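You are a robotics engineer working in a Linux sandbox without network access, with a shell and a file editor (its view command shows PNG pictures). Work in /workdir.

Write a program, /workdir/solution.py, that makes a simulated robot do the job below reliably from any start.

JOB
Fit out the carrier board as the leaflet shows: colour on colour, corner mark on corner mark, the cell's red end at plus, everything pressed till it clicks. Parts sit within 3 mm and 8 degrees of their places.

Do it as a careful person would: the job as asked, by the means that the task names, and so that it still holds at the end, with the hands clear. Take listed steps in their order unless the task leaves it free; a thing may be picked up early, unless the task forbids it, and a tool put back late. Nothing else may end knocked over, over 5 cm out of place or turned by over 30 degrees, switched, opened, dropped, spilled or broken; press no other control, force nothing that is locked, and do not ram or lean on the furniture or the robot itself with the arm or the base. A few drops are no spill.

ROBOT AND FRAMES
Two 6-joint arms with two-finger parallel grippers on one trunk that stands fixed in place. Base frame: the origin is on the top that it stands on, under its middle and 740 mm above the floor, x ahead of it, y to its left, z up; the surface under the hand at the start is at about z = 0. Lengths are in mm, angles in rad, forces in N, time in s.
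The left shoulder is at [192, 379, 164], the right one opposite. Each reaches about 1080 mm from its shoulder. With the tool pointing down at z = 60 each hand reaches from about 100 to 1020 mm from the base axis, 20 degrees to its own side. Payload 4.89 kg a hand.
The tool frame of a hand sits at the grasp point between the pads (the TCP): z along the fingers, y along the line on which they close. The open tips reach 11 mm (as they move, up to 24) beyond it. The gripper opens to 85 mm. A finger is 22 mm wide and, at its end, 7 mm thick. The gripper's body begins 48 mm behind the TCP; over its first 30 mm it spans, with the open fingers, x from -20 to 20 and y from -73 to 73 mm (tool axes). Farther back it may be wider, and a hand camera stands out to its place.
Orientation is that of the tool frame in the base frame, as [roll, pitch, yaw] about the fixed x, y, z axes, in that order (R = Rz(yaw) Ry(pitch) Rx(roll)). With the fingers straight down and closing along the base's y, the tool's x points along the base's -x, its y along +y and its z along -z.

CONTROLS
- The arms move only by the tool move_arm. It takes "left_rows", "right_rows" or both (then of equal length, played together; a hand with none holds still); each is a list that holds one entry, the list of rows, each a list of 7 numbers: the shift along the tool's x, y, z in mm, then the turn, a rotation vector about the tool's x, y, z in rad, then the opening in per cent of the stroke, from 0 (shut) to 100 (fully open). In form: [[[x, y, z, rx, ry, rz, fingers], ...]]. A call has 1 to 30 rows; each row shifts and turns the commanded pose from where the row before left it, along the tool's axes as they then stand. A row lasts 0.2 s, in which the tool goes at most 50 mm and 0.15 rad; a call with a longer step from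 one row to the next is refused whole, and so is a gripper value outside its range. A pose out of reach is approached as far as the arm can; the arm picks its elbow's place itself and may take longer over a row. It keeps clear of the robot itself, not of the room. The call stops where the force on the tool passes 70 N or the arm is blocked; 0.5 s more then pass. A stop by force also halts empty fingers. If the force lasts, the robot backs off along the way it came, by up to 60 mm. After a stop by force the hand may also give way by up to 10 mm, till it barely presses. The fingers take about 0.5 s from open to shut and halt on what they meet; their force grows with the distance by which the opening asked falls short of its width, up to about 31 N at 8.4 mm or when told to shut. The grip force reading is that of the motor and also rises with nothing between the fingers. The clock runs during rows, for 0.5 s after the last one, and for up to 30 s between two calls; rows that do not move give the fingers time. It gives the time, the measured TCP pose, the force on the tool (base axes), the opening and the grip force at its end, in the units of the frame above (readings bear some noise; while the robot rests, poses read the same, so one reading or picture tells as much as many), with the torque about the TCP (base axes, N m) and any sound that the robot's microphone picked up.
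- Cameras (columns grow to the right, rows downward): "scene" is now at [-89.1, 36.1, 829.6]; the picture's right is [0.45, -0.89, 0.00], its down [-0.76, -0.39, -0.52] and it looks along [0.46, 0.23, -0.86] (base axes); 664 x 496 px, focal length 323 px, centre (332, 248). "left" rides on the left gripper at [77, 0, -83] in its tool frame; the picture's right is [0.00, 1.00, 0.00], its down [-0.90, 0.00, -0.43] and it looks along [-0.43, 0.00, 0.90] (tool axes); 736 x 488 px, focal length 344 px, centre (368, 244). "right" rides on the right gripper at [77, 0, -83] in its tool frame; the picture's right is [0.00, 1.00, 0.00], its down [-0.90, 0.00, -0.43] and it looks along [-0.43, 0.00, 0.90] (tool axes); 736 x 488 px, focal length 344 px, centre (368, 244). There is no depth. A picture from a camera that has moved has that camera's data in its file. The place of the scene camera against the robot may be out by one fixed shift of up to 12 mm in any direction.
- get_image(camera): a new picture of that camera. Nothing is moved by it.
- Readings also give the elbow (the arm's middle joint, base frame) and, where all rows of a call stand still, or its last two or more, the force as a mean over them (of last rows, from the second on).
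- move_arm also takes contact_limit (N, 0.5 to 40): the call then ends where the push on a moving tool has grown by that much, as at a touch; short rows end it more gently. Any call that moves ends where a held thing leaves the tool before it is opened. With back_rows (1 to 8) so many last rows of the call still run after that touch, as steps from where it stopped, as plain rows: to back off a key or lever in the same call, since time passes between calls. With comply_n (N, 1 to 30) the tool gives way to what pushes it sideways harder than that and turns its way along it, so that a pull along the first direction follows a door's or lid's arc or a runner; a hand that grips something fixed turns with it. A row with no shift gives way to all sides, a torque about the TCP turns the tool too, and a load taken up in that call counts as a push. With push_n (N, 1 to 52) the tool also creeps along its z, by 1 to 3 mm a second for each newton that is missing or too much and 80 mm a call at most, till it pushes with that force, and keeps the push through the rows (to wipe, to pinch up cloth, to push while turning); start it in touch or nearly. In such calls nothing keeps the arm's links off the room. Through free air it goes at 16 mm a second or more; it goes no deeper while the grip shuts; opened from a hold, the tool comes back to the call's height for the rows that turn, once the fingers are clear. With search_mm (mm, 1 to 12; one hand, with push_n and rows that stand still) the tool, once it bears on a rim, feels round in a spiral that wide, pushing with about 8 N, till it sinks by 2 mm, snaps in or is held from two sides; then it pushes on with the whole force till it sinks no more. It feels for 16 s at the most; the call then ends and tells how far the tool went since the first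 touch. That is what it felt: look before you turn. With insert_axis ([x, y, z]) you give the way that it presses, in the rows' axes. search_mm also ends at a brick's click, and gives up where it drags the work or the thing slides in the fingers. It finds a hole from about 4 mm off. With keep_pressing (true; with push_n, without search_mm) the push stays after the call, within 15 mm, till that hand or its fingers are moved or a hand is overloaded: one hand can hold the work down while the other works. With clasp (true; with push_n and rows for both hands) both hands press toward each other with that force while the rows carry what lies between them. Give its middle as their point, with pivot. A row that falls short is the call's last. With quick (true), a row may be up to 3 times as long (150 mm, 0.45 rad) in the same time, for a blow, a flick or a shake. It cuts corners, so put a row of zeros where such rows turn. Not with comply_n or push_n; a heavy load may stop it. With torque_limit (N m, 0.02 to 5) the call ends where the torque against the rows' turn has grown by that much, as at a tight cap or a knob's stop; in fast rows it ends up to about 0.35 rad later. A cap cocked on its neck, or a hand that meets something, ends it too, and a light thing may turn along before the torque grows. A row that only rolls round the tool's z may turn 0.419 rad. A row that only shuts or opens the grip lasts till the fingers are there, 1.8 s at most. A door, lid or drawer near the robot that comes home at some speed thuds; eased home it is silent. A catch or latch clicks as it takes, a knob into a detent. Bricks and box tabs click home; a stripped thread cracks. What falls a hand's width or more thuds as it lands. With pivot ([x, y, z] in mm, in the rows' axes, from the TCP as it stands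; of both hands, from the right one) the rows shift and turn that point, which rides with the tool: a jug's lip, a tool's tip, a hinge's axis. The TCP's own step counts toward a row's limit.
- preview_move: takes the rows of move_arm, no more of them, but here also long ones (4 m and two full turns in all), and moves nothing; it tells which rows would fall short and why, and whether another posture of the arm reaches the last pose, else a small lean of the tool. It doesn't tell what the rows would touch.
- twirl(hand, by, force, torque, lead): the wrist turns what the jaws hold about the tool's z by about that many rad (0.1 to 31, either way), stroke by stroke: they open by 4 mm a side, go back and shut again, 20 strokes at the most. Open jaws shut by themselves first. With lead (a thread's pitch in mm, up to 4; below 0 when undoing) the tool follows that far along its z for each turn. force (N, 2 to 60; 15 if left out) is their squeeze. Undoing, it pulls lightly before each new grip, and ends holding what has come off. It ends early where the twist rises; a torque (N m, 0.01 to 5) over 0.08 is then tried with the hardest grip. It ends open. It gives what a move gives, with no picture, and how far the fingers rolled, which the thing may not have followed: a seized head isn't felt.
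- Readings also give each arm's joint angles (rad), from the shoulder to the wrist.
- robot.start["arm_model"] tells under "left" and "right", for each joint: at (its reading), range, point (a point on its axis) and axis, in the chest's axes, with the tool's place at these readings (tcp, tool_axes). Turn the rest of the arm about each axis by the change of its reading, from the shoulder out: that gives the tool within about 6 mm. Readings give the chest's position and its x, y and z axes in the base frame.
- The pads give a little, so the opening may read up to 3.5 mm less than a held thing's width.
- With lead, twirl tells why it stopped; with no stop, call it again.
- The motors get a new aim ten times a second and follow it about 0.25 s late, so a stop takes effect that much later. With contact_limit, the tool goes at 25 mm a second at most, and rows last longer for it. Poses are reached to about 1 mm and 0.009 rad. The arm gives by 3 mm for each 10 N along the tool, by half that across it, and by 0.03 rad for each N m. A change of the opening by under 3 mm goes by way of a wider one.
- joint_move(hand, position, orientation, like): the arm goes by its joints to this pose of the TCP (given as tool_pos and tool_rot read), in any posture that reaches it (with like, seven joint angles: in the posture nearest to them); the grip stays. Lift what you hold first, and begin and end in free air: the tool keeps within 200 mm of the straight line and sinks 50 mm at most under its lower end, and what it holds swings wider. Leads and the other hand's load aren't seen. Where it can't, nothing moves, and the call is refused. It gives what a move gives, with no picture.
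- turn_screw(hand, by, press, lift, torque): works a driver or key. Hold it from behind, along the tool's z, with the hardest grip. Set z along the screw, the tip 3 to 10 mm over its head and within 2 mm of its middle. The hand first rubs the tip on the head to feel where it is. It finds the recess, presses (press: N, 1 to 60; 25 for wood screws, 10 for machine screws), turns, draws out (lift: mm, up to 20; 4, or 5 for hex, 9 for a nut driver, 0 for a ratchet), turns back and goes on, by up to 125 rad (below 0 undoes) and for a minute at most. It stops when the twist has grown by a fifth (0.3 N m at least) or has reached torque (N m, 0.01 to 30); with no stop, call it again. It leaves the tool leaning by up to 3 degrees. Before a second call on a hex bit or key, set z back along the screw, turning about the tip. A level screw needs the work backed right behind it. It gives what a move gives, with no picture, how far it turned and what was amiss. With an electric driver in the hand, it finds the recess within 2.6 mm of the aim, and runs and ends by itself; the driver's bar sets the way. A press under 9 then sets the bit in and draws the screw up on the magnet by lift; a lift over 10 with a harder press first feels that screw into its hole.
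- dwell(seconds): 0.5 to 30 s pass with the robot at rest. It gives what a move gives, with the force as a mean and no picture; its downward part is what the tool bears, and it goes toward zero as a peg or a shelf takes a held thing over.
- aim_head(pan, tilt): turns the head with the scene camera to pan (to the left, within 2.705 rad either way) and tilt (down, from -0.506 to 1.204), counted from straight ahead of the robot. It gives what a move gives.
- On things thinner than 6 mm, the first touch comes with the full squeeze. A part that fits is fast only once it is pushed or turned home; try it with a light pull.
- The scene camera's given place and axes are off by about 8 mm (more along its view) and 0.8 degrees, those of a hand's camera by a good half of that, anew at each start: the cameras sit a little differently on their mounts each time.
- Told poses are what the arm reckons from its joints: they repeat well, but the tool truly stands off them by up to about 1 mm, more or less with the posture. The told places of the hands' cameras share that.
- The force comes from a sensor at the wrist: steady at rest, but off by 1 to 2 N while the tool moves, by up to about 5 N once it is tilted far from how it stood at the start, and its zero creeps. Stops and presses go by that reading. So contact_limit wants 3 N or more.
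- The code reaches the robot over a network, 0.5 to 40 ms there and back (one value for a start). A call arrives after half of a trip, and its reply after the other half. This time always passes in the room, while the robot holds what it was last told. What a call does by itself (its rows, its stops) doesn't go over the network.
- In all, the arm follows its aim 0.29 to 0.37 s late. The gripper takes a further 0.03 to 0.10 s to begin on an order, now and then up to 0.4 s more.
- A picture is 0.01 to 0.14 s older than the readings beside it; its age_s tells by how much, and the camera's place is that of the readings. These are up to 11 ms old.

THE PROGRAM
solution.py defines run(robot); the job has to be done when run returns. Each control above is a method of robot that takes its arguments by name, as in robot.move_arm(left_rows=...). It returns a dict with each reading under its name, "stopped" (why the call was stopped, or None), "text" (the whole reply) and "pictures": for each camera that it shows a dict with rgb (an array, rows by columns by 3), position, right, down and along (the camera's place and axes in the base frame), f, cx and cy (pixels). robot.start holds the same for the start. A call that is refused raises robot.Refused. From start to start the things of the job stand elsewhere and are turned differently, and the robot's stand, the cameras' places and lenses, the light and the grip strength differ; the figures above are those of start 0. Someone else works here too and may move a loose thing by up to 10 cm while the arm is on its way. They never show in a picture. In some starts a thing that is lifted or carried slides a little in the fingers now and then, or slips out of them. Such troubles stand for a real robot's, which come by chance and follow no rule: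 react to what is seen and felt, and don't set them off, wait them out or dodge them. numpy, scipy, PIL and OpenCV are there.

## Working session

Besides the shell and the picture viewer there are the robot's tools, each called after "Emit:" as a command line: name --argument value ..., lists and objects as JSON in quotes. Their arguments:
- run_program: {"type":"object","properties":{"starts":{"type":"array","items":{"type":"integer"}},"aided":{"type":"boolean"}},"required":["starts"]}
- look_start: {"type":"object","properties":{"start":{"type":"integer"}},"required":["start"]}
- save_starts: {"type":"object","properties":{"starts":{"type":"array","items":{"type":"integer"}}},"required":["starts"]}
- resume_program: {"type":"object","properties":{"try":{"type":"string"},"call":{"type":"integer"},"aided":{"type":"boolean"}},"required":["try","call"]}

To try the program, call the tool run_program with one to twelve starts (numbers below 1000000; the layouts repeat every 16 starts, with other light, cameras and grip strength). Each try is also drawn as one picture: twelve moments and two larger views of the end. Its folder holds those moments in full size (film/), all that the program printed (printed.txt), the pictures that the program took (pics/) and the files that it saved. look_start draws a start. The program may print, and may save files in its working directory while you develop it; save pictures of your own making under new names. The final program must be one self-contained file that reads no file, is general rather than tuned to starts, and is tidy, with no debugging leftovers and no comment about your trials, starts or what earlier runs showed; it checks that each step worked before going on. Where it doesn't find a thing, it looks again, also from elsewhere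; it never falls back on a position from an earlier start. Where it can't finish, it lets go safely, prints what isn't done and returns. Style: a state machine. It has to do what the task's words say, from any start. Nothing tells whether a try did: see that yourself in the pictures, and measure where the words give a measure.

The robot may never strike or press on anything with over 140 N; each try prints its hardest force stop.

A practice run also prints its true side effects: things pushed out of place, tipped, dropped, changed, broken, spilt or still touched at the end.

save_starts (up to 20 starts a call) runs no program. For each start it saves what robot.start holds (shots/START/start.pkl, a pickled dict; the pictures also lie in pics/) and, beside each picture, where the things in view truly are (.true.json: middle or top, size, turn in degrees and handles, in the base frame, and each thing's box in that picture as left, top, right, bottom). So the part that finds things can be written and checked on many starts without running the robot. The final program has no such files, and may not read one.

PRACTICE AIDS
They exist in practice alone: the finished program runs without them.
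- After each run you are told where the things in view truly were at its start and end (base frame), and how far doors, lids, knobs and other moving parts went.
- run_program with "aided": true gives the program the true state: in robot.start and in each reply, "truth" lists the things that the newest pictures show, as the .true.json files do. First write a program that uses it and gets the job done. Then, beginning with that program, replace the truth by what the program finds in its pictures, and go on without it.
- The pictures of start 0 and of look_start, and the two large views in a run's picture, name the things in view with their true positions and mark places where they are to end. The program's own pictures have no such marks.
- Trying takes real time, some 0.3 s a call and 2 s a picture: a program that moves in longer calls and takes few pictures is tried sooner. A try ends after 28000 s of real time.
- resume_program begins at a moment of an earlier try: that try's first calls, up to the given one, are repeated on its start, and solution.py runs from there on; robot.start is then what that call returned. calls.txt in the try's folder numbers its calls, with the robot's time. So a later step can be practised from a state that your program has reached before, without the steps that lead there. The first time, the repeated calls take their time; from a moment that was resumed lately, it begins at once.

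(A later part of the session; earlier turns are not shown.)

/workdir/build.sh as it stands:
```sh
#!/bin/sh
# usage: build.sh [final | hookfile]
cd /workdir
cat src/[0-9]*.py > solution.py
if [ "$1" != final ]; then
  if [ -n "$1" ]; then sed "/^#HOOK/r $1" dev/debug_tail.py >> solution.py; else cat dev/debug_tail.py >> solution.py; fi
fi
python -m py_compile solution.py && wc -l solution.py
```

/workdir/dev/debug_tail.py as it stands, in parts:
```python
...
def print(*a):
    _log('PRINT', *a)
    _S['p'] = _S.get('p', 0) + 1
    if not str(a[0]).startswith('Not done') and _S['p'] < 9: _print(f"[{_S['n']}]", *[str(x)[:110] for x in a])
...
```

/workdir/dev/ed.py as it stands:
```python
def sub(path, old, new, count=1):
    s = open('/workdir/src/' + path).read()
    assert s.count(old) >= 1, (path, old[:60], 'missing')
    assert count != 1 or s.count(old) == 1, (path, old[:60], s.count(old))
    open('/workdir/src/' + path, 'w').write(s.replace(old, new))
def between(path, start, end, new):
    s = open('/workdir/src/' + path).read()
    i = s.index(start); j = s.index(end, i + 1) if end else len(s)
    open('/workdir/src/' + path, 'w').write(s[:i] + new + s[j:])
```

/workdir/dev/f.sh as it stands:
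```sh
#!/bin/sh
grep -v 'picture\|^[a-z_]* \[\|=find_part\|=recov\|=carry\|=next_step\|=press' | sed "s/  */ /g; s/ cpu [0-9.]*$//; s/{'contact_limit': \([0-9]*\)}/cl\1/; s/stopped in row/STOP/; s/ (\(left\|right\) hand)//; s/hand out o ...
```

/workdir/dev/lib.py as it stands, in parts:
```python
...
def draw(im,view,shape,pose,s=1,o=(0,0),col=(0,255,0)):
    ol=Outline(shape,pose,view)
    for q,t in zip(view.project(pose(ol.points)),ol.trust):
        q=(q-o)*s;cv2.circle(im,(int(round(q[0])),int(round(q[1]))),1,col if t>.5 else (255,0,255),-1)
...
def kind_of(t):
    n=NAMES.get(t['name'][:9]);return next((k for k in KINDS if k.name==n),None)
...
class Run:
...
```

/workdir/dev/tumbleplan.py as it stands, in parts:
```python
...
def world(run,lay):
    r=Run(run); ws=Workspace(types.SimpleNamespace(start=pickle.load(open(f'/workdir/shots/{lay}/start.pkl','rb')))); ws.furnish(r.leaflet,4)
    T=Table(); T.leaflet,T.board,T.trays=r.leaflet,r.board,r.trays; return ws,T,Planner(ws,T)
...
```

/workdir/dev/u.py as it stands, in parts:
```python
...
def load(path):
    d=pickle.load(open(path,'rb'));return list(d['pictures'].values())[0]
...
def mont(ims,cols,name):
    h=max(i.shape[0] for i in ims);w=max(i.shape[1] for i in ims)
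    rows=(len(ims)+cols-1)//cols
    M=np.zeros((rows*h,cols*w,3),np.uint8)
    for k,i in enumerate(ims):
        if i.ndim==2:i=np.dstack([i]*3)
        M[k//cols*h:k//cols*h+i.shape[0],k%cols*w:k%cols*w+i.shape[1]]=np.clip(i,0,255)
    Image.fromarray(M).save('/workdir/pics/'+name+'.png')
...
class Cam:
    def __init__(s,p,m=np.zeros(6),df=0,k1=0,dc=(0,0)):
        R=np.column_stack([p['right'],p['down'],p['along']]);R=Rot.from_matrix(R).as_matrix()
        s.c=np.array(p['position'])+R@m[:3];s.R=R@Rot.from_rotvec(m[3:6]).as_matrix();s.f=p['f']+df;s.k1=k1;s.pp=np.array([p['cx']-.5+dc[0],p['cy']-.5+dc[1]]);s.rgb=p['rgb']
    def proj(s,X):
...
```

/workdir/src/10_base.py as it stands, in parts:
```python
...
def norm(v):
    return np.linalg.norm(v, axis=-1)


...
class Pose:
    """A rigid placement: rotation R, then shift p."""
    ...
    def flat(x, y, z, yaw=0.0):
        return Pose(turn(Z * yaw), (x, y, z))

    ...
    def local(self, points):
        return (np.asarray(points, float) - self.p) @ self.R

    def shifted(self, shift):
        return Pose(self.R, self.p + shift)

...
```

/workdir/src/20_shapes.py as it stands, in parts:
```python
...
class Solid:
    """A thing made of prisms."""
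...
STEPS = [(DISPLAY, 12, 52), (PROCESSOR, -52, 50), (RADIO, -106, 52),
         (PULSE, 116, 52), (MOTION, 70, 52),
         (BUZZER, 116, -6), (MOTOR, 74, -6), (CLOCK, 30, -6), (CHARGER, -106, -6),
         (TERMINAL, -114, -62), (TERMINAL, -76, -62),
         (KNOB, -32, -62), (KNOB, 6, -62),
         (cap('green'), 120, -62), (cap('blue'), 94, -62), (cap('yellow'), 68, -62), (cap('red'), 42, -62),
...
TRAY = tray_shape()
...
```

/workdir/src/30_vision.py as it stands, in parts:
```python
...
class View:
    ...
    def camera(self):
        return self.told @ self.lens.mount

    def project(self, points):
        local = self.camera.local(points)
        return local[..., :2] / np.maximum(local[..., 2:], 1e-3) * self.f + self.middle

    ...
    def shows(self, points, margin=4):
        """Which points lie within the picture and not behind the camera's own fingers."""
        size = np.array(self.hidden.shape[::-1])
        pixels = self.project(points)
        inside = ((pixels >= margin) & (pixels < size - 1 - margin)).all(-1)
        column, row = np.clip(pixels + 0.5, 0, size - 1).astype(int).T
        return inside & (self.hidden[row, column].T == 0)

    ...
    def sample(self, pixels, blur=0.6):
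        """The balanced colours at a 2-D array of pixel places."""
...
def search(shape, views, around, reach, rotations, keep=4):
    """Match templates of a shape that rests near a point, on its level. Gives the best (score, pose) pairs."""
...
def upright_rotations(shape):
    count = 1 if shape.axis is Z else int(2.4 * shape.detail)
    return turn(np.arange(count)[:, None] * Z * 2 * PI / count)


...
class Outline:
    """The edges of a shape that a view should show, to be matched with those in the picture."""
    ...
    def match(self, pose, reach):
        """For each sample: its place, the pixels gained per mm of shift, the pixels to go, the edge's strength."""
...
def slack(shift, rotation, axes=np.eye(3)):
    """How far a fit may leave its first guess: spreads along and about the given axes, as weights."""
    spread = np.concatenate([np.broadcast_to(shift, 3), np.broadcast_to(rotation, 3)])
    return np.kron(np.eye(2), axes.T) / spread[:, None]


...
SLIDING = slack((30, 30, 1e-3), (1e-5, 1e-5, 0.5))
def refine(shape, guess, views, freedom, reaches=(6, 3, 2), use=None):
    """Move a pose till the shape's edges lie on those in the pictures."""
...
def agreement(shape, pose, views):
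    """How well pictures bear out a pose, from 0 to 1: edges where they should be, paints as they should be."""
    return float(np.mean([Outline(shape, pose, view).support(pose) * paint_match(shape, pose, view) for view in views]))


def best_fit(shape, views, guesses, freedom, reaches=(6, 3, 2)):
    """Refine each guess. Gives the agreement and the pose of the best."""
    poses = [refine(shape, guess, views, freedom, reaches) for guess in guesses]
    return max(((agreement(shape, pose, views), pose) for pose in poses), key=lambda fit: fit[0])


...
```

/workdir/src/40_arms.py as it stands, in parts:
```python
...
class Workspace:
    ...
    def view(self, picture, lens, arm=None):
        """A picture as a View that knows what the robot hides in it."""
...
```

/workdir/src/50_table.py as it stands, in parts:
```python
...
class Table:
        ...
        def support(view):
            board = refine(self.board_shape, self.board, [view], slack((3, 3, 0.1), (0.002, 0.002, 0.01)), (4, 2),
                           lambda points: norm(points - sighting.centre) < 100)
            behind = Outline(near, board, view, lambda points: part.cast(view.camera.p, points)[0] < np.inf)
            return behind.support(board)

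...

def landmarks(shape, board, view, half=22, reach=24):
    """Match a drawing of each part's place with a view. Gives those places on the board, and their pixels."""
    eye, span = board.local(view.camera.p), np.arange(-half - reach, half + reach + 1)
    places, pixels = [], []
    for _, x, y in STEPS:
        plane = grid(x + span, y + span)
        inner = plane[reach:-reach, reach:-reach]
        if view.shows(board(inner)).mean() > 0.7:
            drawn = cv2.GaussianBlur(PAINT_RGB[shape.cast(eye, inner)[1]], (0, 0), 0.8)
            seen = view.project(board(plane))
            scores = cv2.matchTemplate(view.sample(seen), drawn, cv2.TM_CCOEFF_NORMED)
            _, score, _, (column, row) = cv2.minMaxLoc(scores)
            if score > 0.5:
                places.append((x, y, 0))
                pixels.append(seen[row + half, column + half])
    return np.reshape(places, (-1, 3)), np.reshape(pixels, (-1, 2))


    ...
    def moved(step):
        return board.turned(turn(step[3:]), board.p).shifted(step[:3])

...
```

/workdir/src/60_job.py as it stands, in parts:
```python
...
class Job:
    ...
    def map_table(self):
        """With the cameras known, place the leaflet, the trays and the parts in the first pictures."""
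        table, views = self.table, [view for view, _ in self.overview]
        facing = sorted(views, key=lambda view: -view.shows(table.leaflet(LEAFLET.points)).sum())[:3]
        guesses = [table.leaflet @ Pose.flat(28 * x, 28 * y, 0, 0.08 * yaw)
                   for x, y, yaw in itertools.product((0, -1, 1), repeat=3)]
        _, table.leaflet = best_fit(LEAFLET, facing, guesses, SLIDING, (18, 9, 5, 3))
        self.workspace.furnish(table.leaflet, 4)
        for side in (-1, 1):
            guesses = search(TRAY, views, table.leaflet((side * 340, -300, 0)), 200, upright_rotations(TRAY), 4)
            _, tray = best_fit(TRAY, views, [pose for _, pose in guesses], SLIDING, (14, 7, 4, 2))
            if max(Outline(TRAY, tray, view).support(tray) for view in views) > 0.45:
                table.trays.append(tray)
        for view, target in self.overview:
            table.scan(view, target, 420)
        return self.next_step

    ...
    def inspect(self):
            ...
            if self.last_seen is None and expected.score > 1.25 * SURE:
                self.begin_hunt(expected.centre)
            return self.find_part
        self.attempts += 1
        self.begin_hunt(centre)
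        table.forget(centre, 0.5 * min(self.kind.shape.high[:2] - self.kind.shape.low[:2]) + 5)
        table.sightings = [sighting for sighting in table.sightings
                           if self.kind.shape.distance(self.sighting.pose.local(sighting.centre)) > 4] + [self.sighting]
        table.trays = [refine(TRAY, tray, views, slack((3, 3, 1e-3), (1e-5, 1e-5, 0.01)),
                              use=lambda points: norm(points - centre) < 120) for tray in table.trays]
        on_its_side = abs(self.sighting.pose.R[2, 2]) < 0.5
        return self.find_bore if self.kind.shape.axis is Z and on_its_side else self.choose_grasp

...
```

```bash
cd /workdir/dev && cat > trays2.py <<'E'
exec(open('lib.py').read())
import re
TRUE=pickle.load(open('traytruth.pkl','rb'))
def pooled(shape,pose,views):
    a=b=0
    for v in views:
        o=Outline(shape,pose,v); pts,_,miss,st=o.match(pose,2)
        if len(pts): a+=(o.trust*st/(1+(miss/1.2)**4)).sum(); b+=o.trust.sum()
    return a/(b+10)
def tp(st): return [Pose.flat(*v[0],0,np.radians(v[1])) for k,v in TRUE[st%16].items() if 'tray' in k]
if __name__=='__main__':
  for name in sys.argv[1:]:
    r=Run(name); st=int(re.findall(r'start(\d+)',name)[0]); views=[v for v in map(r.view,r.ids[:14]) if v.d['state']=='find_board']
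    for side in (-1,1):
        g=search(TRAY, views, r.leaflet((side * 340, -300, 0)), 200, upright_rotations(TRAY), 4)
        t=min(tp(st),key=lambda t:norm(t.p-g[0][1].p))
        print(name,side,len(views),'true',f'{agreement(TRAY,t,views):.3f} {pooled(TRAY,t,views):.2f}')
        for s,p in g:
            q=refine(TRAY,p,views,SLIDING,(14,7,4,2))
            print(f'   {s:.2f}',(p.p-t.p)[:2].round(),round(np.degrees(p.yaw)),'->',(q.p-t.p)[:2].round(1),round(np.degrees(q.yaw),1),f'{agreement(TRAY,q,views):.3f} {pooled(TRAY,q,views):.2f}')
E
python trays2.py 037_start154 034_start150 034_start153 037_start158 018_start14
```

```text
037_start154 -1 5 true 0.363 0.66
   0.90 [-1. -1.] 90 -> [-0.3 -0.4] 89.9 0.406 0.73
   0.90 [-1. -1.] -90 -> [-0.3 -0.4] -90.1 0.406 0.73
   0.72 [-15.  19.] 180 -> [-17.3  22.4] 179.8 0.148 0.34
   0.70 [-21. -24.] -2 -> [-20.5 -23.7] -0.5 0.091 0.33
037_start154 1 5 true 0.454 0.66
   0.86 [-2. 17.] 90 -> [-0.3 20.9] 90.2 0.212 0.40
   0.85 [-2. 17.] -92 -> [-0.3 22.2] -89.9 0.198 0.39
   0.73 [-19.  28.] -179 -> [-20.3  20.7] -179.8 0.173 0.36
   0.70 [ 13. -31.] 0 -> [ 16.6 -21.7] 0.0 0.213 0.34
034_start150 -1 5 true 0.508 0.74
   0.92 [ 1. -1.] -90 -> [0.4 0.2] -90.1 0.512 0.75
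   0.90 [ 1. -1.] 90 -> [0.4 0.2] 89.9 0.512 0.75
   0.75 [-22. -21.] -2 -> [-19.8 -23.7] -0.2 0.213 0.39
   0.73 [-22. -24.] 178 -> [-19.8 -23.8] 179.8 0.214 0.39
034_start150 1 5 true 0.392 0.61
   0.87 [ 0. 13.] -90 -> [-0.6  9.7] -89.9 0.220 0.43
   0.86 [ 0. 13.] 92 -> [-0.6 10.3] 90.2 0.220 0.43
   0.72 [-19. -29.] 180 -> [-19.4 -30.7] 179.2 0.099 0.19
   0.72 [-19. -31.] 0 -> [-19.5 -30.7] -0.8 0.098 0.19
034_start153 -1 5 true 0.498 0.71
   0.88 [-3. -2.] 90 -> [-0.8 -0. ] 90.0 0.542 0.76
   0.87 [-3.  0.] -90 -> [-0.8 -0. ] -90.0 0.542 0.76
   0.73 [ 14. -19.] 0 -> [ 18.7 -20.1] -0.1 0.265 0.42
   0.71 [-20. -19.] 180 -> [-20.8 -20. ] 180.0 0.288 0.47
034_start153 1 5 true 0.386 0.65
   0.87 [-3. 15.] 92 -> [-1.2  5.9] 92.2 0.312 0.55
   0.85 [-3. 15.] -88 -> [-1.2  5.9] -87.8 0.312 0.55
   0.72 [-19. -26.] 3 -> [-17.3 -22. ] 3.5 0.128 0.29
   0.71 [-19. -26.] -174 -> [-16.9 -23. ] -176.1 0.130 0.28
037_start158 -1 6 true 0.220 0.67
   0.74 [-2. 12.] -87 -> [-0.  -1.1] -89.9 0.267 0.78
   0.73 [ 5. 10.] 88 -> [-0. -1.] 90.1 0.264 0.78
   0.73 [-11.  28.] 0 -> [-17.8  19.5] 0.0 0.145 0.39
   0.69 [-13.  28.] 180 -> [-17.9  19.5] -180.0 0.144 0.39
037_start158 1 6 true 0.336 0.55
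   0.91 [ 4. -2.] -90 -> [-0.3 -3.7] -90.1 0.418 0.63
   0.89 [ 4. -0.] 90 -> [-0.3 -3.7] 89.9 0.418 0.63
   0.74 [22. 19.] -2 -> [19.8 17.7] -0.4 0.093 0.27
   0.73 [-10.  14.] 177 -> [-18.7  16.2] 179.1 0.127 0.31
018_start14 -1 6 true 0.335 0.65
   0.69 [  4. -19.] -90 -> [ 0.9 -1.3] -90.1 0.351 0.71
   0.67 [3. 9.] 88 -> [0.9 1.5] 90.0 0.294 0.62
   0.67 [-13.  31.] 0 -> [-14.3  21.5] -0.0 0.149 0.31
   0.62 [-13.  29.] 180 -> [-14.3  21.5] 180.0 0.150 0.31
018_start14 1 6 true 0.359 0.55
   0.93 [ 5. -3.] -90 -> [-0.1 -2.8] -90.5 0.400 0.60
   0.91 [ 5. -3.] 90 -> [-0.1 -2.8] 89.5 0.400 0.60
   0.76 [21. 17.] -3 -> [19.7 16.8] -0.5 0.124 0.31
   0.75 [19. 17.] 178 -> [19.7 16.9] 179.5 0.124 0.31
```

```bash
cd /workdir/dev && cat > trays3.py <<'E'
from trays2 import *
def find_tray(views, around):
    for reach, rotations in ((200, upright_rotations(TRAY)[:120]),):
        views = sorted(views, key=lambda view: norm((view.camera.p - around)[:2]))
        g = search(TRAY, views, around, reach, rotations, 2)
    guesses=[p@Pose.flat(x,y,0) for _,p in g for x,y in ((0,0),(8,0),(-8,0),(0,8),(0,-8))]
    return g, best_fit(TRAY,views,guesses,SLIDING,(10,5,3,2)), best_fit(TRAY,views,[p for _,p in g],SLIDING,(14,7,4,2))
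names=[os.path.basename(d) for d in sorted(glob.glob('/workdir/runs/03[3-7]*')+glob.glob('/workdir/runs/02[68]*')) if os.path.exists(d+'/world.pkl')]
for name in names[int(sys.argv[1])::2]:
    r=Run(name); st=int(re.findall(r'start(\d+)',name)[0]); views=[v for v in map(r.view,r.ids[:14]) if v.d['state']=='find_board']
    out=[]
    for side in (-1,1):
        t0=time.time(); g,(s,q),(s2,q2)=find_tray(views,r.leaflet((side * 340, -300, 0)))
        t=min(tp(st),key=lambda t:norm(t.p-q.p))
        out+=[f'| g {norm((g[0][1].p-t.p)[:2]):.0f} plain {norm((q2.p-t.p)[:2]):.1f} nudged {norm((q.p-t.p)[:2]):.1f} {s:.2f} sup {max(Outline(TRAY, q, view).support(q) for view in views):.2f}']
    print(name,*out,flush=True)
E
(python trays3.py 0 > /tmp/a0 & python trays3.py 1 > /tmp/a1; wait); cat /tmp/a0 /tmp/a1
```

```text
026_start201 | g 6 plain 0.4 nudged 0.4 0.39 sup 0.82 | g 2 plain 0.1 nudged 0.1 0.60 sup 0.90
028_start51 | g 2 plain 0.6 nudged 0.5 0.47 sup 0.86 | g 2 plain 2.6 nudged 4.4 0.40 sup 0.74
028_start53 | g 2 plain 0.1 nudged 0.2 0.47 sup 0.88 | g 2 plain 1.1 nudged 1.1 0.51 sup 0.82
028_start56 | g 2 plain 0.9 nudged 0.9 0.46 sup 0.79 | g 2 plain 0.9 nudged 0.8 0.44 sup 0.85
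028_start59 | g 2 plain 1.5 nudged 1.3 0.49 sup 0.75 | g 5 plain 0.1 nudged 0.1 0.58 sup 0.87
033_start106 | g 3 plain 1.0 nudged 1.0 0.49 sup 0.76 | g 5 plain 0.7 nudged 0.8 0.44 sup 0.83
033_start74 | g 4 plain 0.8 nudged 0.8 0.40 sup 0.81 | g 1 plain 1.2 nudged 1.3 0.45 sup 0.87
033_start76 | g 2 plain 1.2 nudged 1.3 0.39 sup 0.79 | g 4 plain 1.1 nudged 1.2 0.50 sup 0.79
034_start141 | g 5 plain 0.6 nudged 0.6 0.54 sup 0.90 | g 4 plain 0.7 nudged 0.5 0.36 sup 0.90
034_start143 | g 2 plain 1.0 nudged 1.0 0.40 sup 0.77 | g 4 plain 2.3 nudged 0.5 0.41 sup 0.81
034_start145 | g 2 plain 0.9 nudged 1.3 0.31 sup 0.79 | g 3 plain 0.7 nudged 0.6 0.43 sup 0.86
034_start147 | g 3 plain 1.2 nudged 1.7 0.32 sup 0.79 | g 1 plain 0.4 nudged 1.4 0.46 sup 0.71
034_start150 | g 2 plain 0.4 nudged 0.2 0.51 sup 0.81 | g 1 plain 0.9 nudged 0.9 0.36 sup 0.88
034_start152 | g 2 plain 1.3 nudged 1.6 0.50 sup 0.86 | g 2 plain 1.3 nudged 1.3 0.41 sup 0.88
037_start141 | g 4 plain 0.6 nudged 0.8 0.55 sup 0.89 | g 5 plain 0.8 nudged 0.8 0.36 sup 0.92
037_start154 | g 1 plain 0.5 nudged 0.8 0.42 sup 0.81 | g 0 plain 0.6 nudged 2.3 0.49 sup 0.83
026_start203 | g 3 plain 1.2 nudged 1.2 0.44 sup 0.88 | g 0 plain 2.4 nudged 2.4 0.42 sup 0.76
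028_start52 | g 2 plain 1.4 nudged 1.4 0.54 sup 0.83 | g 1 plain 1.9 nudged 1.9 0.39 sup 0.76
028_start54 | g 3 plain 1.1 nudged 1.1 0.36 sup 0.88 | g 2 plain 1.0 nudged 0.9 0.41 sup 0.86
028_start58 | g 3 plain 3.6 nudged 3.7 0.42 sup 0.74 | g 5 plain 0.7 nudged 0.7 0.46 sup 0.90
028_start60 | g 5 plain 0.3 nudged 0.3 0.54 sup 0.87 | g 5 plain 3.6 nudged 1.1 0.48 sup 0.78
033_start68 | g 2 plain 1.7 nudged 2.4 0.43 sup 0.73 | g 1 plain 1.4 nudged 0.6 0.38 sup 0.88
033_start75 | g 2 plain 0.4 nudged 2.8 0.39 sup 0.69 | g 5 plain 1.1 nudged 1.1 0.37 sup 0.81
033_start90 | g 2 plain 1.0 nudged 1.0 0.44 sup 0.85 | g 3 plain 0.4 nudged 0.4 0.53 sup 0.87
034_start142 | g 6 plain 0.7 nudged 0.7 0.24 sup 0.68 | g 3 plain 0.4 nudged 2.8 0.30 sup 0.78
034_start144 | g 4 plain 1.5 nudged 1.5 0.54 sup 0.86 | g 1 plain 1.1 nudged 1.1 0.47 sup 0.89
034_start146 | g 1 plain 1.0 nudged 1.0 0.45 sup 0.87 | g 2 plain 0.9 nudged 0.7 0.48 sup 0.85
034_start149 | g 2 plain 0.7 nudged 0.7 0.54 sup 0.86 | g 3 plain 0.2 nudged 0.2 0.39 sup 0.87
034_start151 | g 1 plain 0.6 nudged 3.4 0.43 sup 0.75 | g 1 plain 2.8 nudged 0.3 0.45 sup 0.86
034_start153 | g 2 plain 0.8 nudged 0.8 0.54 sup 0.85 | g 1 plain 1.1 nudged 1.1 0.44 sup 0.88
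037_start147 | g 1 plain 0.3 nudged 1.4 0.32 sup 0.79 | g 3 plain 0.5 nudged 0.5 0.45 sup 0.83
037_start158 | g 3 plain 1.1 nudged 1.1 0.27 sup 0.86 | g 3 plain 3.7 nudged 3.7 0.42 sup 0.82
```

```bash
cd /workdir/dev && cat > trays4.py <<'E'
from trays2 import *
RIM=Solid(TRAY.prisms[1:])
def cur(tray,views,centre):
    return refine(TRAY, tray, views, slack((3, 3, 1e-3), (1e-5, 1e-5, 0.01)),use=lambda points: norm(points - centre) < 120)
def new(tray,views,centre):
    use=lambda points: norm(points - centre) < 120
    fits=[refine(TRAY, tray@Pose.flat(x,y,0), views, slack((3, 3, 1e-3), (1e-5, 1e-5, 0.01)),use=use) for x,y in ((0,0),(3.5,0),(-3.5,0),(0,3.5),(0,-3.5))]
    return max(fits,key=lambda p:sum(Outline(TRAY,p,v,use).support(p) for v in views)-0.01*norm(p.p-tray.p))
def edge(t,c):
    l=abs(t.local(c))[:2]-TRAY.high[:2]; return l.max()
names=[os.path.basename(d) for d in sorted(glob.glob('/workdir/runs/03[3-7]*')) if os.path.exists(d+'/world.pkl')]
rng=np.random.default_rng(0);E=[]
for name in names[int(sys.argv[1])::2]:
    r=Run(name); st=int(re.findall(r'start(\d+)',name)[0]); prev=None
    for n in r.ids:
        d=r.raw(n)
        if d['state']=='inspect' and prev is not None:
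            views=[r.view(prev),r.view(n)]; prev=None
            k=STEPS[d['step']][0]; ts=[t for t in d['truth'] if kind_of(t) is k]
            if not ts: continue
            c=np.array(min(ts,key=lambda t:norm(np.array(t['centre'])-views[1].camera.p))['centre'],float)
            t=min(tp(st),key=lambda t:norm(t.p-c))
            if abs(edge(t,c))>35: continue
            e=[]
            for off in (0,3.7):
                l=abs(t.local(c))[:2]-TRAY.high[:2]; s=np.zeros(3); s[l.argmax()]=off*rng.choice([-1,1])
                g=t@Pose(p=s)
                e+=[edge(f(g,views,c),c)-edge(t,c) for f in (cur,new)]
            E.append(e)
        elif d['state']=='inspect': prev=n
        else: prev=None
E=abs(np.array(E)); print(len(E),'cur0 new0 cur3.7 new3.7'); print(np.percentile(E,[50,75,90,97,100],axis=0).round(1))
E
(python trays4.py 0 > /tmp/a0 & python trays4.py 1 > /tmp/a1; wait); cat /tmp/a0 /tmp/a1
```

```text
86 cur0 new0 cur3.7 new3.7
[[0.5 0.7 2.9 0.7]
 [0.9 1.3 3.5 1.3]
 [1.2 2.6 3.7 2.8]
 [1.7 3.2 4.4 3.6]
 [2.9 4.  5.1 5.9]]
64 cur0 new0 cur3.7 new3.7
[[0.6 0.7 3.1 0.6]
 [0.8 1.  3.5 0.9]
 [1.  2.4 4.1 1.7]
 [1.2 3.5 4.2 4. ]
 [1.4 3.9 4.6 6.9]]
```

```bash
cd /workdir/dev && cat > trays5.py <<'E'
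from trays2 import *
def edge(t,c):
    l=abs(t.local(c))[:2]-TRAY.high[:2]; return l.max()
def cases():
  names=[os.path.basename(d) for d in sorted(glob.glob('/workdir/runs/03[3-7]*')) if os.path.exists(d+'/world.pkl')]
  for name in names:
    r=Run(name); st=int(re.findall(r'start(\d+)',name)[0]); prev=None
    for n in r.ids:
        d=r.raw(n)
        if d['state']=='inspect' and prev is not None:
            p=prev; prev=None
            k=STEPS[d['step']][0]; ts=[t for t in d['truth'] if kind_of(t) is k]
            if not ts: continue
            c=np.array(min(ts,key=lambda t:norm(np.array(t['centre'])-d['picture']['position']))['centre'],float)
            t=min(tp(st),key=lambda t:norm(t.p-c))
            if abs(edge(t,c))<=35: yield name,p,n,c,(t.R,t.p)
        elif d['state']=='inspect': prev=n
        else: prev=None
if __name__=='__main__':
    C=list(cases()); pickle.dump(C,open('traycases.pkl','wb')); ims=[]
    for name,p,n,c,t in C[::len(C)//12][:12]:
        v=Run(name).view(n); t=Pose(*t)
        uv=v.project(c); r=70; s=400/2/r; o=uv-r
        im=cv2.warpAffine(v.rgb,np.array([[s,0,-s*o[0]],[0,s,-s*o[1]]]),(400,400),flags=cv2.INTER_CUBIC)
        draw(im,v,TRAY,t,s,o); ims.append(im)
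    mont(ims,4,'a')
E
python trays5.py
```

```text
(no output)
```

View /workdir/pics/a.png

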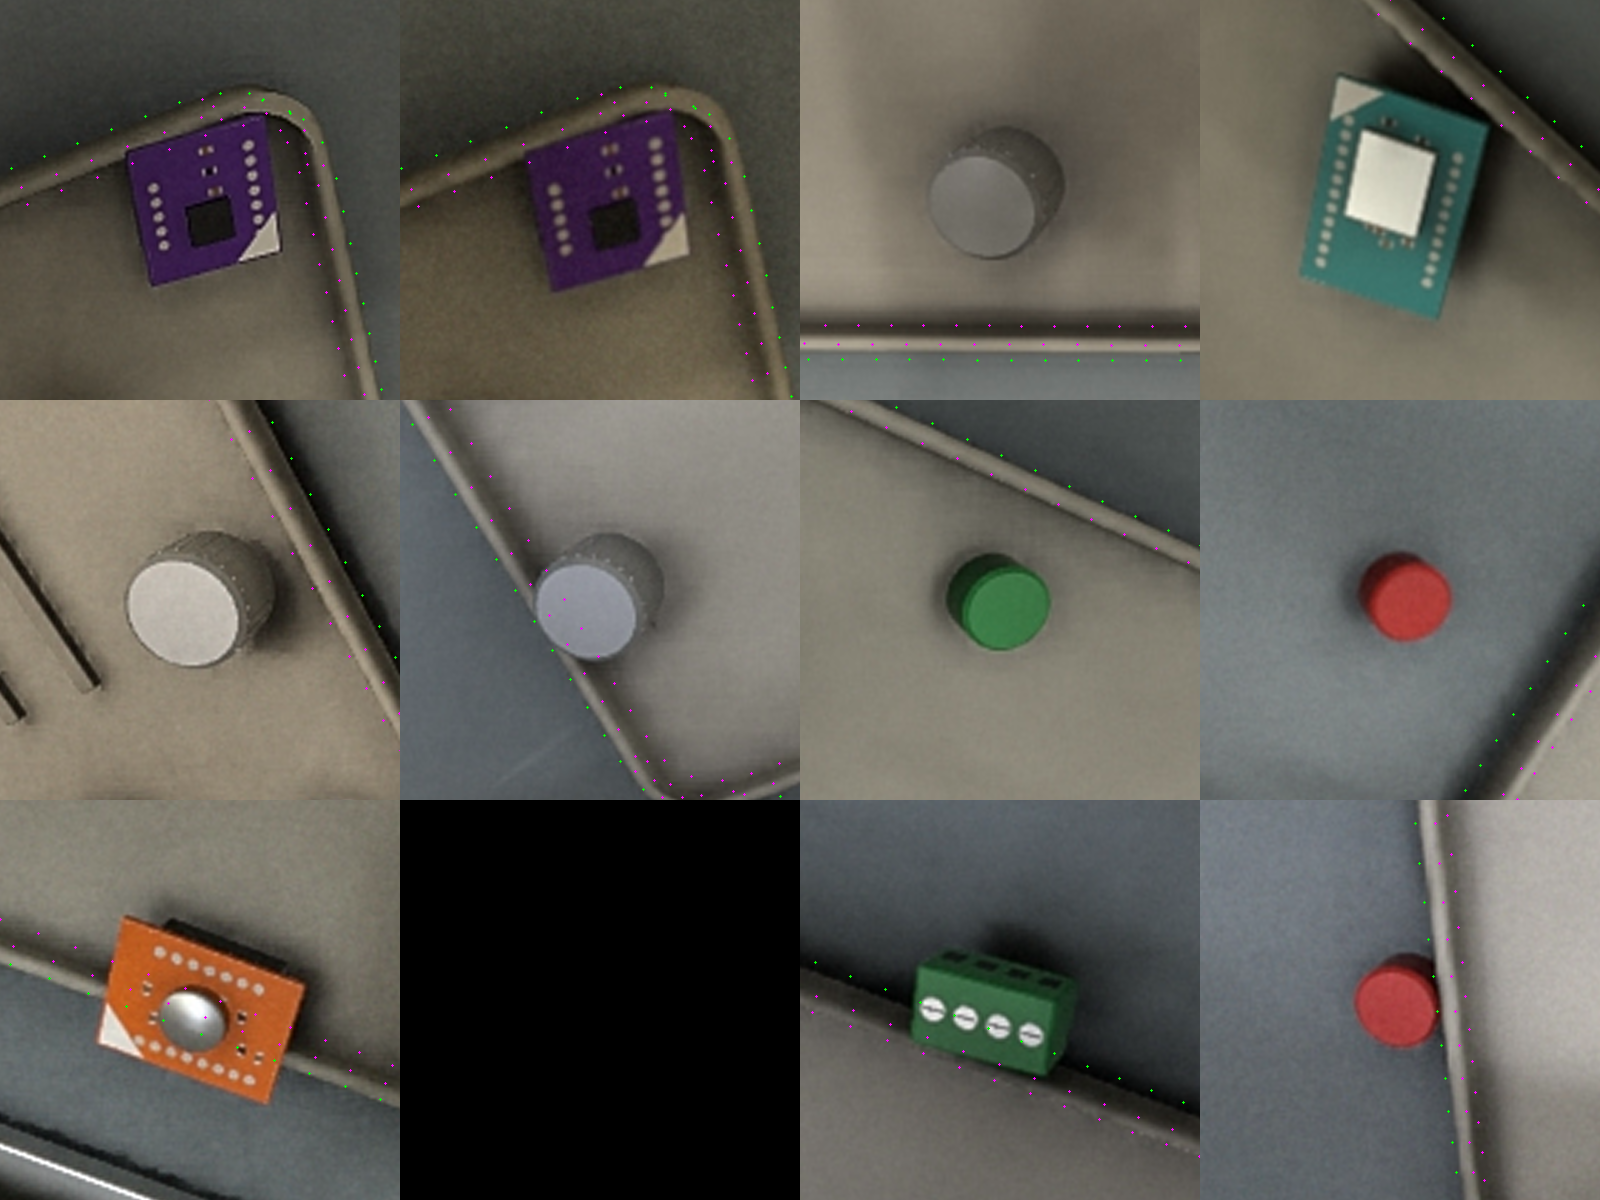

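```bash
cd /workdir/dev && cat > trays6.py <<'E'
from trays5 import *
C=pickle.load(open('traycases.pkl','rb'))
def settle(tray,views,near,z=11.3,w=3,cap=0.15,pen=0.004,inset=1.5,R=120):
    span=np.arange(-6,6.1,0.25); shift=np.zeros(3)
    for axis,across,along in ((0,X,Y),(1,Y,X)):
        crest=tray(np.vstack([side*across*(TRAY.high-inset)+np.arange(-100,101,4)[:,None]*along for side in (-1,1)]))
        total,count=0*span,3
        for view in views:
            seen=crest[view.shows(crest,15)&(norm(crest-near)<R)]
            if len(seen):
                inner,top,outer=(np.log(norm(view.sample(view.project(seen[:,None]+(span+s)[:,None]*tray.R[:,axis])))+10) for s in (-w,0,w))
                total+=np.clip(top-np.maximum(inner,outer),0,cap).sum(0); count+=len(seen)
        shift+=tray.R[:,axis]*span[np.argmax(total/count-pen*abs(span))]
    return tray.shifted(shift)
def settle2(tray,views,near,z=11.3,w=2.5,cap=0.15,pen=0.004,inset=1.5,R=120):
    span=np.arange(-6,6.1,0.25); shift=np.zeros(3)
    for axis,across,along in ((0,X,Y),(1,Y,X)):
        crest=tray(np.vstack([side*across*(TRAY.high-inset)+np.arange(-100,101,4)[:,None]*along for side in (-1,1)]))
        total,count=0*span,3
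        for view in views:
            seen=crest[view.shows(crest,15)&(norm(crest-near)<R)]
            if len(seen):
                inner,top,outer=(np.log(norm(view.sample(view.project(seen[:,None]+(span+s)[:,None]*tray.R[:,axis])))+10) for s in (-w,0,w))
                total+=(np.tanh((top-inner)/cap)+np.tanh((top-outer)/cap)).sum(0); count+=len(seen)
        shift+=tray.R[:,axis]*span[np.argmax(total/count-pen*abs(span))]
    return tray.shifted(shift)
fs={'a':settle,'w2.2':lambda *a:settle(*a,w=2.2),'b':settle2,'b.3':lambda *a:settle2(*a,cap=.3),'b.3w2':lambda *a:settle2(*a,cap=.3,w=2),'b.1w2':lambda *a:settle2(*a,cap=.1,w=2,pen=.02),'b.2w1.6':lambda *a:settle2(*a,cap=.2,w=1.6,pen=.02)}
rng=np.random.default_rng(0);E=[]
for name,p,n,c,t in C:
    r=Run(name); views=[r.view(p),r.view(n)]; t=Pose(*t)
    if not views[1].shows(c[None])[0]: continue
    l=abs(t.local(c))[:2]-TRAY.high[:2]; s=np.zeros(3); s[l.argmax()]=3.7*rng.choice([-1,1]); g=t@Pose(p=s)
    E.append([edge(f(g,views,c),c)-edge(t,c) for f in fs.values()])
E=np.array(E); print(len(E),list(fs)); print(np.percentile(E,[0,3,10,50,90,97,100],axis=0).round(1))
E
python trays6.py
```

```text
143 ['a', 'w2.2', 'b', 'b.3', 'b.3w2', 'b.1w2', 'b.2w1.6']
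[[-8.2 -8.2 -8.4 -8.2 -8.2 -8.9 -8.2]
 [-5.1 -5.4 -6.6 -6.4 -6.1 -6.4 -6.2]
 [-3.7 -3.9 -4.9 -4.7 -4.2 -4.4 -4.4]
 [-0.6 -0.6  0.4  0.1  0.1  0.   0.1]
 [ 3.6  3.6  4.2  4.1  3.6  4.4  4.3]
 [ 4.9  4.9  6.1  5.9  5.7  5.9  5.9]
 [ 6.2  6.2  8.2  8.2  7.9  8.4  6.4]]
```

```bash
cd /workdir/dev && sed -i 's/\[:,None\]\*along for side/[:,None]*along+Z*z for side/' trays6.py && python trays6.py
```

```text
143 ['a', 'w2.2', 'b', 'b.3', 'b.3w2', 'b.1w2', 'b.2w1.6']
[[-1.4 -1.4 -1.5 -1.5 -1.6 -1.5 -1.6]
 [-1.3 -1.2 -1.3 -1.3 -1.1 -1.2 -1.1]
 [-0.9 -0.8 -0.9 -0.8 -0.8 -0.8 -0.8]
 [-0.1  0.1 -0.1 -0.1 -0.1  0.1 -0.1]
 [ 0.9  0.8  0.8  0.7  0.7  0.8  0.7]
 [ 1.   1.   1.   0.9  0.9  1.   0.9]
 [ 1.5  1.7  1.2  1.2  1.2  1.4  1.2]]
```

```bash
cd /workdir/dev && python - <<'E'
from ed import *
sub('50_table.py','''def landmarks(shape''','''def trim_tray(tray, views, near):
    """Shift a tray so that its rim lies on the light ridge that close views show near a point."""
    shifts = np.arange(-7, 7.1, 0.25)
    for across, along in ((X, Y), (Y, X)):
        side = across * (TRAY.high - 1.5) + np.arange(-100, 101, 4)[:, None] * along
        crest, way, ridge = tray(np.vstack([side, -side]) + Z * 11.3), tray.R @ across, -0.8 * abs(shifts)
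        for view in views:
            seen = crest[view.shows(crest, 15) & (norm(crest - near) < 120)][:, None] + shifts[:, None] * way
            if len(seen):
                top, *flanks = (norm(view.sample(view.project(seen + aside * way))) + 10 for aside in (0, -2, 2))
                ridge += np.tanh(np.log(top / flanks) / 0.3).sum((0, 1))
        tray = tray.shifted(way * shifts[ridge.argmax()])
    return tray


def landmarks(shape''')
sub('60_job.py','''        table.trays = [refine(TRAY, tray, views, slack((3, 3, 1e-3), (1e-5, 1e-5, 0.01)),
                              use=lambda points: norm(points - centre) < 120) for tray in table.trays]
''','''        table.trays = [trim_tray(tray, views, centre) for tray in table.trays]
''')
sub('60_job.py','''        for side in (-1, 1):
            guesses = search(TRAY, views, table.leaflet((side * 340, -300, 0)), 200, upright_rotations(TRAY), 4)
''','''        for around in table.leaflet([(-340, -300, 0), (340, -300, 0)]):
            views.sort(key=lambda view: norm((view.camera.p - around)[:2]))
            guesses = search(TRAY, views, around, 200, upright_rotations(TRAY), 4)
''')
E
cat > trays7.py <<'E'
from trays5 import *
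names=[os.path.basename(d) for d in sorted(glob.glob('/workdir/runs/03[3-7]*')) if os.path.exists(d+'/world.pkl')]
rng=np.random.default_rng(0)
for name in names[int(sys.argv[1])::2]:
    r=Run(name); st=int(re.findall(r'start(\d+)',name)[0]); prev=None; T=tp(st); trays=[t.shifted(np.append(rng.uniform(-4,4,2),0)) for t in T]; worst=near=0; moved=np.zeros((2,2),bool)
    for n in r.ids:
        d=r.raw(n)
        if d['state']=='inspect' and prev is not None:
            views=[r.view(prev),r.view(n)]; prev=None
            k=STEPS[d['step']][0]; ts=[t for t in d['truth'] if kind_of(t) is k and views[1].shows(np.array([t['centre']]))[0]]
            if not ts: continue
            c=np.array(min(ts,key=lambda t:norm(np.array(t['centre'])-d['picture']['position']))['centre'],float)
            new=[trim_tray(t,views,c) for t in trays]
            for i,(a,b,t) in enumerate(zip(trays,new,T)):
                moved[i]|=abs(a.local(b.p))[:2]>0.1
                worst=max(worst,(abs(t.local(b.p))[:2]*moved[i]).max())
                if abs(edge(t,c))<35: near=max(near,abs(edge(b,c)-edge(t,c)))
            trays=new
        elif d['state']=='inspect': prev=n
        else: prev=None
    print(name,f'{worst:.1f} {near:.1f}',end=' ; ')
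E
(python trays7.py 0 > /tmp/a0 & python trays7.py 1 > /tmp/a1; wait); cat /tmp/a0 /tmp/a1
```

```text
033_start106 1.4 0.9 ; 033_start74 2.0 0.6 ; 033_start76 1.1 1.0 ; 034_start141 1.0 0.6 ; 034_start143 1.1 0.4 ; 034_start145 1.3 1.0 ; 034_start147 1.4 1.4 ; 034_start150 1.0 0.7 ; 034_start152 1.1 0.7 ; 037_start141 0.9 0.6 ; 037_start154 1.7 1.0 ; 033_start68 1.3 1.3 ; 033_start75 1.0 1.0 ; 033_start90 1.2 0.7 ; 034_start142 0.9 0.9 ; 034_start144 1.7 1.4 ; 034_start146 1.0 0.9 ; 034_start149 1.0 1.0 ; 034_start151 0.9 0.9 ; 034_start153 1.4 0.9 ; 037_start147 1.6 1.4 ; 037_start158 1.0 0.8 ; 
```

```bash
cd /workdir/dev && cat > jumps.py <<'E'
import glob,pickle,os,numpy as np
n_runs=0
for d in sorted(glob.glob('/workdir/runs/*')):
    fs=sorted(glob.glob(d+'/v[0-9]*.pkl'))
    if len(fs)<40: continue
    last={};out=[];any_t=False
    for f in fs:
        try: v=pickle.load(open(f,'rb'))
        except Exception: continue
        names=[t['name'] for t in v.get('truth',[])]
        for t in v.get('truth',[]):
            any_t=True
            if 'terminal' in t['name'] or 'silver knob' in t['name'] or names.count(t['name'])>1: continue
            c=np.array(t['centre'])
            if t['name'] in last:
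                o=last[t['name']]
                big=any(k in t['name'] for k in ('tray','leaflet','board'))
                if np.linalg.norm(c-o[0])>(4 if big else 12) and (big or (t['foot_top_z'][0]<6 and o[1]<6)): out.append(f"{t['name'][:18]}@{f[-8:-4]} s{v['step']} {np.linalg.norm(c-o[0]):.0f}")
            last[t['name']]=(c,t['foot_top_z'][0])
    n_runs+=any_t
    if out: print(os.path.basename(d),out[:4])
print(n_runs)
E
python jumps.py | cut -c1-200
```

```text
015_start14 ['yellow clock modul@0318 s7 97', 'white charging mod@0439 s8 305']
017_start14 ['red pulse sensor m@0572 s3 110', 'orange vibration m@1405 s6 75']
018_start14 ['white charging mod@0352 s8 325']
019_start0 ['blue display modul@0060 s0 62']
019_start3 ['white charging mod@0381 s8 56']
021_start13 ['yellow clock modul@0307 s7 284']
021_start15 ['teal radio module@0149 s2 61']
021_start4 ['black processor mo@0092 s1 77']
022_start26 ['yellow button cap@0581 s15 259']
022_start30 ['white charging mod@0335 s8 302']
022_start42 ['black processor mo@0104 s1 300', 'yellow button cap@0625 s15 258']
024_start48 ['blue display modul@0071 s0 241', 'black processor mo@0129 s1 207', 'teal radio module@0165 s2 65', 'red pulse sensor m@0251 s3 292']
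024_start49 ['blue display modul@0063 s0 140', 'white charging mod@0105 s1 93', 'white charging mod@0381 s8 87', 'green button cap@1174 s13 172']
024_start50 ['red pulse sensor m@0192 s3 247', 'grey buzzer module@0279 s5 23', 'white charging mod@0426 s8 41', 'blue button cap@0839 s14 43']
024_start52 ['blue display modul@0069 s0 53', 'yellow clock modul@0338 s7 237', 'white charging mod@0427 s8 98', 'yellow button cap@0769 s15 118']
024_start55 ['blue display modul@0075 s0 33', 'black processor mo@0171 s1 150', 'teal radio module@0232 s2 274', 'red pulse sensor m@0339 s3 88']
024_start57 ['yellow clock modul@0343 s7 238', 'white charging mod@0423 s8 192', 'green button cap@0835 s13 22', 'blue button cap@0889 s14 113']
024_start60 ['teal radio module@0131 s2 56', 'red pulse sensor m@0190 s3 107', 'purple motion sens@0253 s4 83', 'green button cap@0661 s13 175']
026_start201 ['teal radio module@0124 s2 91']
027_start48 ['blue display modul@0068 s0 262', 'black processor mo@0126 s1 193', 'red pulse sensor m@0268 s3 320', 'purple motion sens@0324 s4 116']
027_start49 ['blue display modul@0063 s0 159', 'black processor mo@0122 s1 42', 'white charging mod@0434 s8 43', 'green button cap@1126 s13 175']
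027_start50 ['red pulse sensor m@0187 s3 257', 'purple motion sens@0240 s4 95', 'grey buzzer module@0298 s5 46', 'white charging mod@0461 s8 54']
027_start52 ['blue display modul@0069 s0 75', 'yellow clock modul@0349 s7 243', 'white charging mod@0416 s8 96', 'white charging mod@0444 s8 88']
027_start55 ['blue display modul@0079 s0 59', 'blue display modul@0094 s0 82', 'black processor mo@0155 s1 194', 'teal radio module@0224 s2 268']
027_start57 ['blue display modul@0071 s0 64', 'yellow clock modul@0365 s7 224', 'white charging mod@0412 s8 220', 'green button cap@0658 s13 20']
028_start51 ['blue display modul@0068 s0 129', 'grey buzzer module@0340 s5 160', 'grey buzzer module@0360 s5 498', 'grey buzzer module@0379 s5 74']
028_start52 ['blue display modul@0067 s0 74', 'black processor mo@0106 s1 68', 'yellow clock modul@0357 s7 251', 'yellow clock modul@0391 s7 313']
028_start53 ['teal radio module@0335 s2 36', 'purple motion sens@0705 s4 88', 'grey buzzer module@0797 s5 199', 'grey buzzer module@0832 s5 80']Traceback (most recent call last):
  File "/workdir/dev/jumps.py", line 19, in <module>
    last[t['name']]=(c,t['foot_top_z'][0])
                       ~^^^^^^^^^^^^^^
KeyError: 'foot_top_z'
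```

```bash
cd /workdir/dev && sed -i "s/            any_t=True/            any_t=True\n            if 'foot_top_z' not in t: continue/" jumps.py && python jumps.py > /tmp/j; grep -E "tray|leaflet|board|carrier" /tmp/j | cut -c1-200; grep -E "^03[1-9]" /tmp/j | cut -c1-200; tail -1 /tmp/j; cd ..; grep -n "=inspect\|=pick\|PRINT" runs/021_start4/log.txt | sed -n 3,8p | dev/f.sh 150;  grep -n "=inspect\|=pick\|PRINT" runs/019_start0/log.txt | sed -n 1,5p | dev/f.sh 150
```

```text
031_start65 ['red pulse sensor m@0144 s3 61']
031_start67 ['white charging mod@0329 s8 56']
031_start69 ['black processor mo@0081 s1 68', 'black processor mo@0084 s1 15']
031_start71 ['purple motion sens@0218 s4 94']
031_start74 ['yellow clock modul@0731 s7 62']
033_start106 ['purple motion sens@0198 s4 132', 'yellow clock modul@0295 s7 56', 'yellow button cap@0877 s15 256']
033_start68 ['black processor mo@0079 s1 65']
033_start74 ['purple motion sens@0211 s4 131', 'yellow button cap@0591 s15 260']
033_start75 ['purple motion sens@0188 s4 217']
033_start90 ['grey buzzer module@0171 s4 51', 'purple motion sens@0241 s4 134', 'yellow button cap@0627 s15 269']
034_start141 ['yellow clock modul@0314 s7 270']
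034_start142 ['white charging mod@0346 s8 307', 'green button cap@0541 s13 212']
034_start143 ['yellow clock modul@0348 s7 208', 'yellow clock modul@0354 s7 69']
034_start144 ['black processor mo@0083 s1 22', 'black processor mo@0086 s1 69']
034_start146 ['grey buzzer module@0208 s5 52', 'blue lithium cell@0591 s17 138']
034_start149 ['black processor mo@0101 s1 81']
034_start152 ['black processor mo@0086 s1 82']
037_start141 ['yellow clock modul@0289 s7 284', 'blue button cap@0498 s14 88']
037_start154 ['purple motion sens@0199 s4 132', 'yellow button cap@0593 s15 272']
037_start158 ['white charging mod@0340 s8 307']
97
124: =inspect processor:0.70<[304.7 297.4 3.4] y-146.5 t0.0> ERR [-0.3 0.4 -0.6] yaw 0.5 tt 0
134: =pick score=0.72 <[305. 297.8 3.4] y-146.8 t0.0> ERR [-0. 0.8 -0.6] yaw 0.2 tt 0
135:PRINT pick: the fingers closed to 25.2 mm on a part of 30 mm
146: =inspect processor:0.05<[275. 285.9 31.4] y99.9 t69.6> ERR [ -8.9 -87.2 2. ] yaw -122.1 tt 0
158: =inspect processor:0.61<[289.4 373.6 3.4] y-137.6 t0.0> ERR [-0.6 0.6 -0.6] yaw 0.4 tt 0
169: =pick score=0.83 <[290.1 372.5 3.4] y-137.9 t0.0> ERR [ 0.1 -0.5 -0.6] yaw 0.1 tt 0
76: =inspect display:0.77<[818.9 710.3 -0.4] y-166.7 t0.0> ERR [-0.1 0.3 -0.4] yaw 0.3 tt 0
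86: =pick score=0.89 <[819.2 710. -0.4] y-166.9 t0.0> ERR [ 0.2 -0. -0.4] yaw 0.1 tt 0
87:PRINT pick: the fingers closed to 41.2 mm on a part of 46 mm
98: =inspect display:0.02<[830.5 688. 26.2] y-2.5 t69.2> ERR [-47.4 -39.1 0.6] yaw 176.5 tt 0
110: =inspect display:0.82<[877.1 732.7 -0.4] y-178.4 t0.0> ERR [ 0.1 -0.3 -0.4] yaw 0.6 tt 0
```

```bash
cd /workdir && ./build.sh && awk 'length>120' src/*.py; df -h /workdir | tail -1
```

```text
2254 solution.py
/dev/vda        252G   14G   68G  17% /
```

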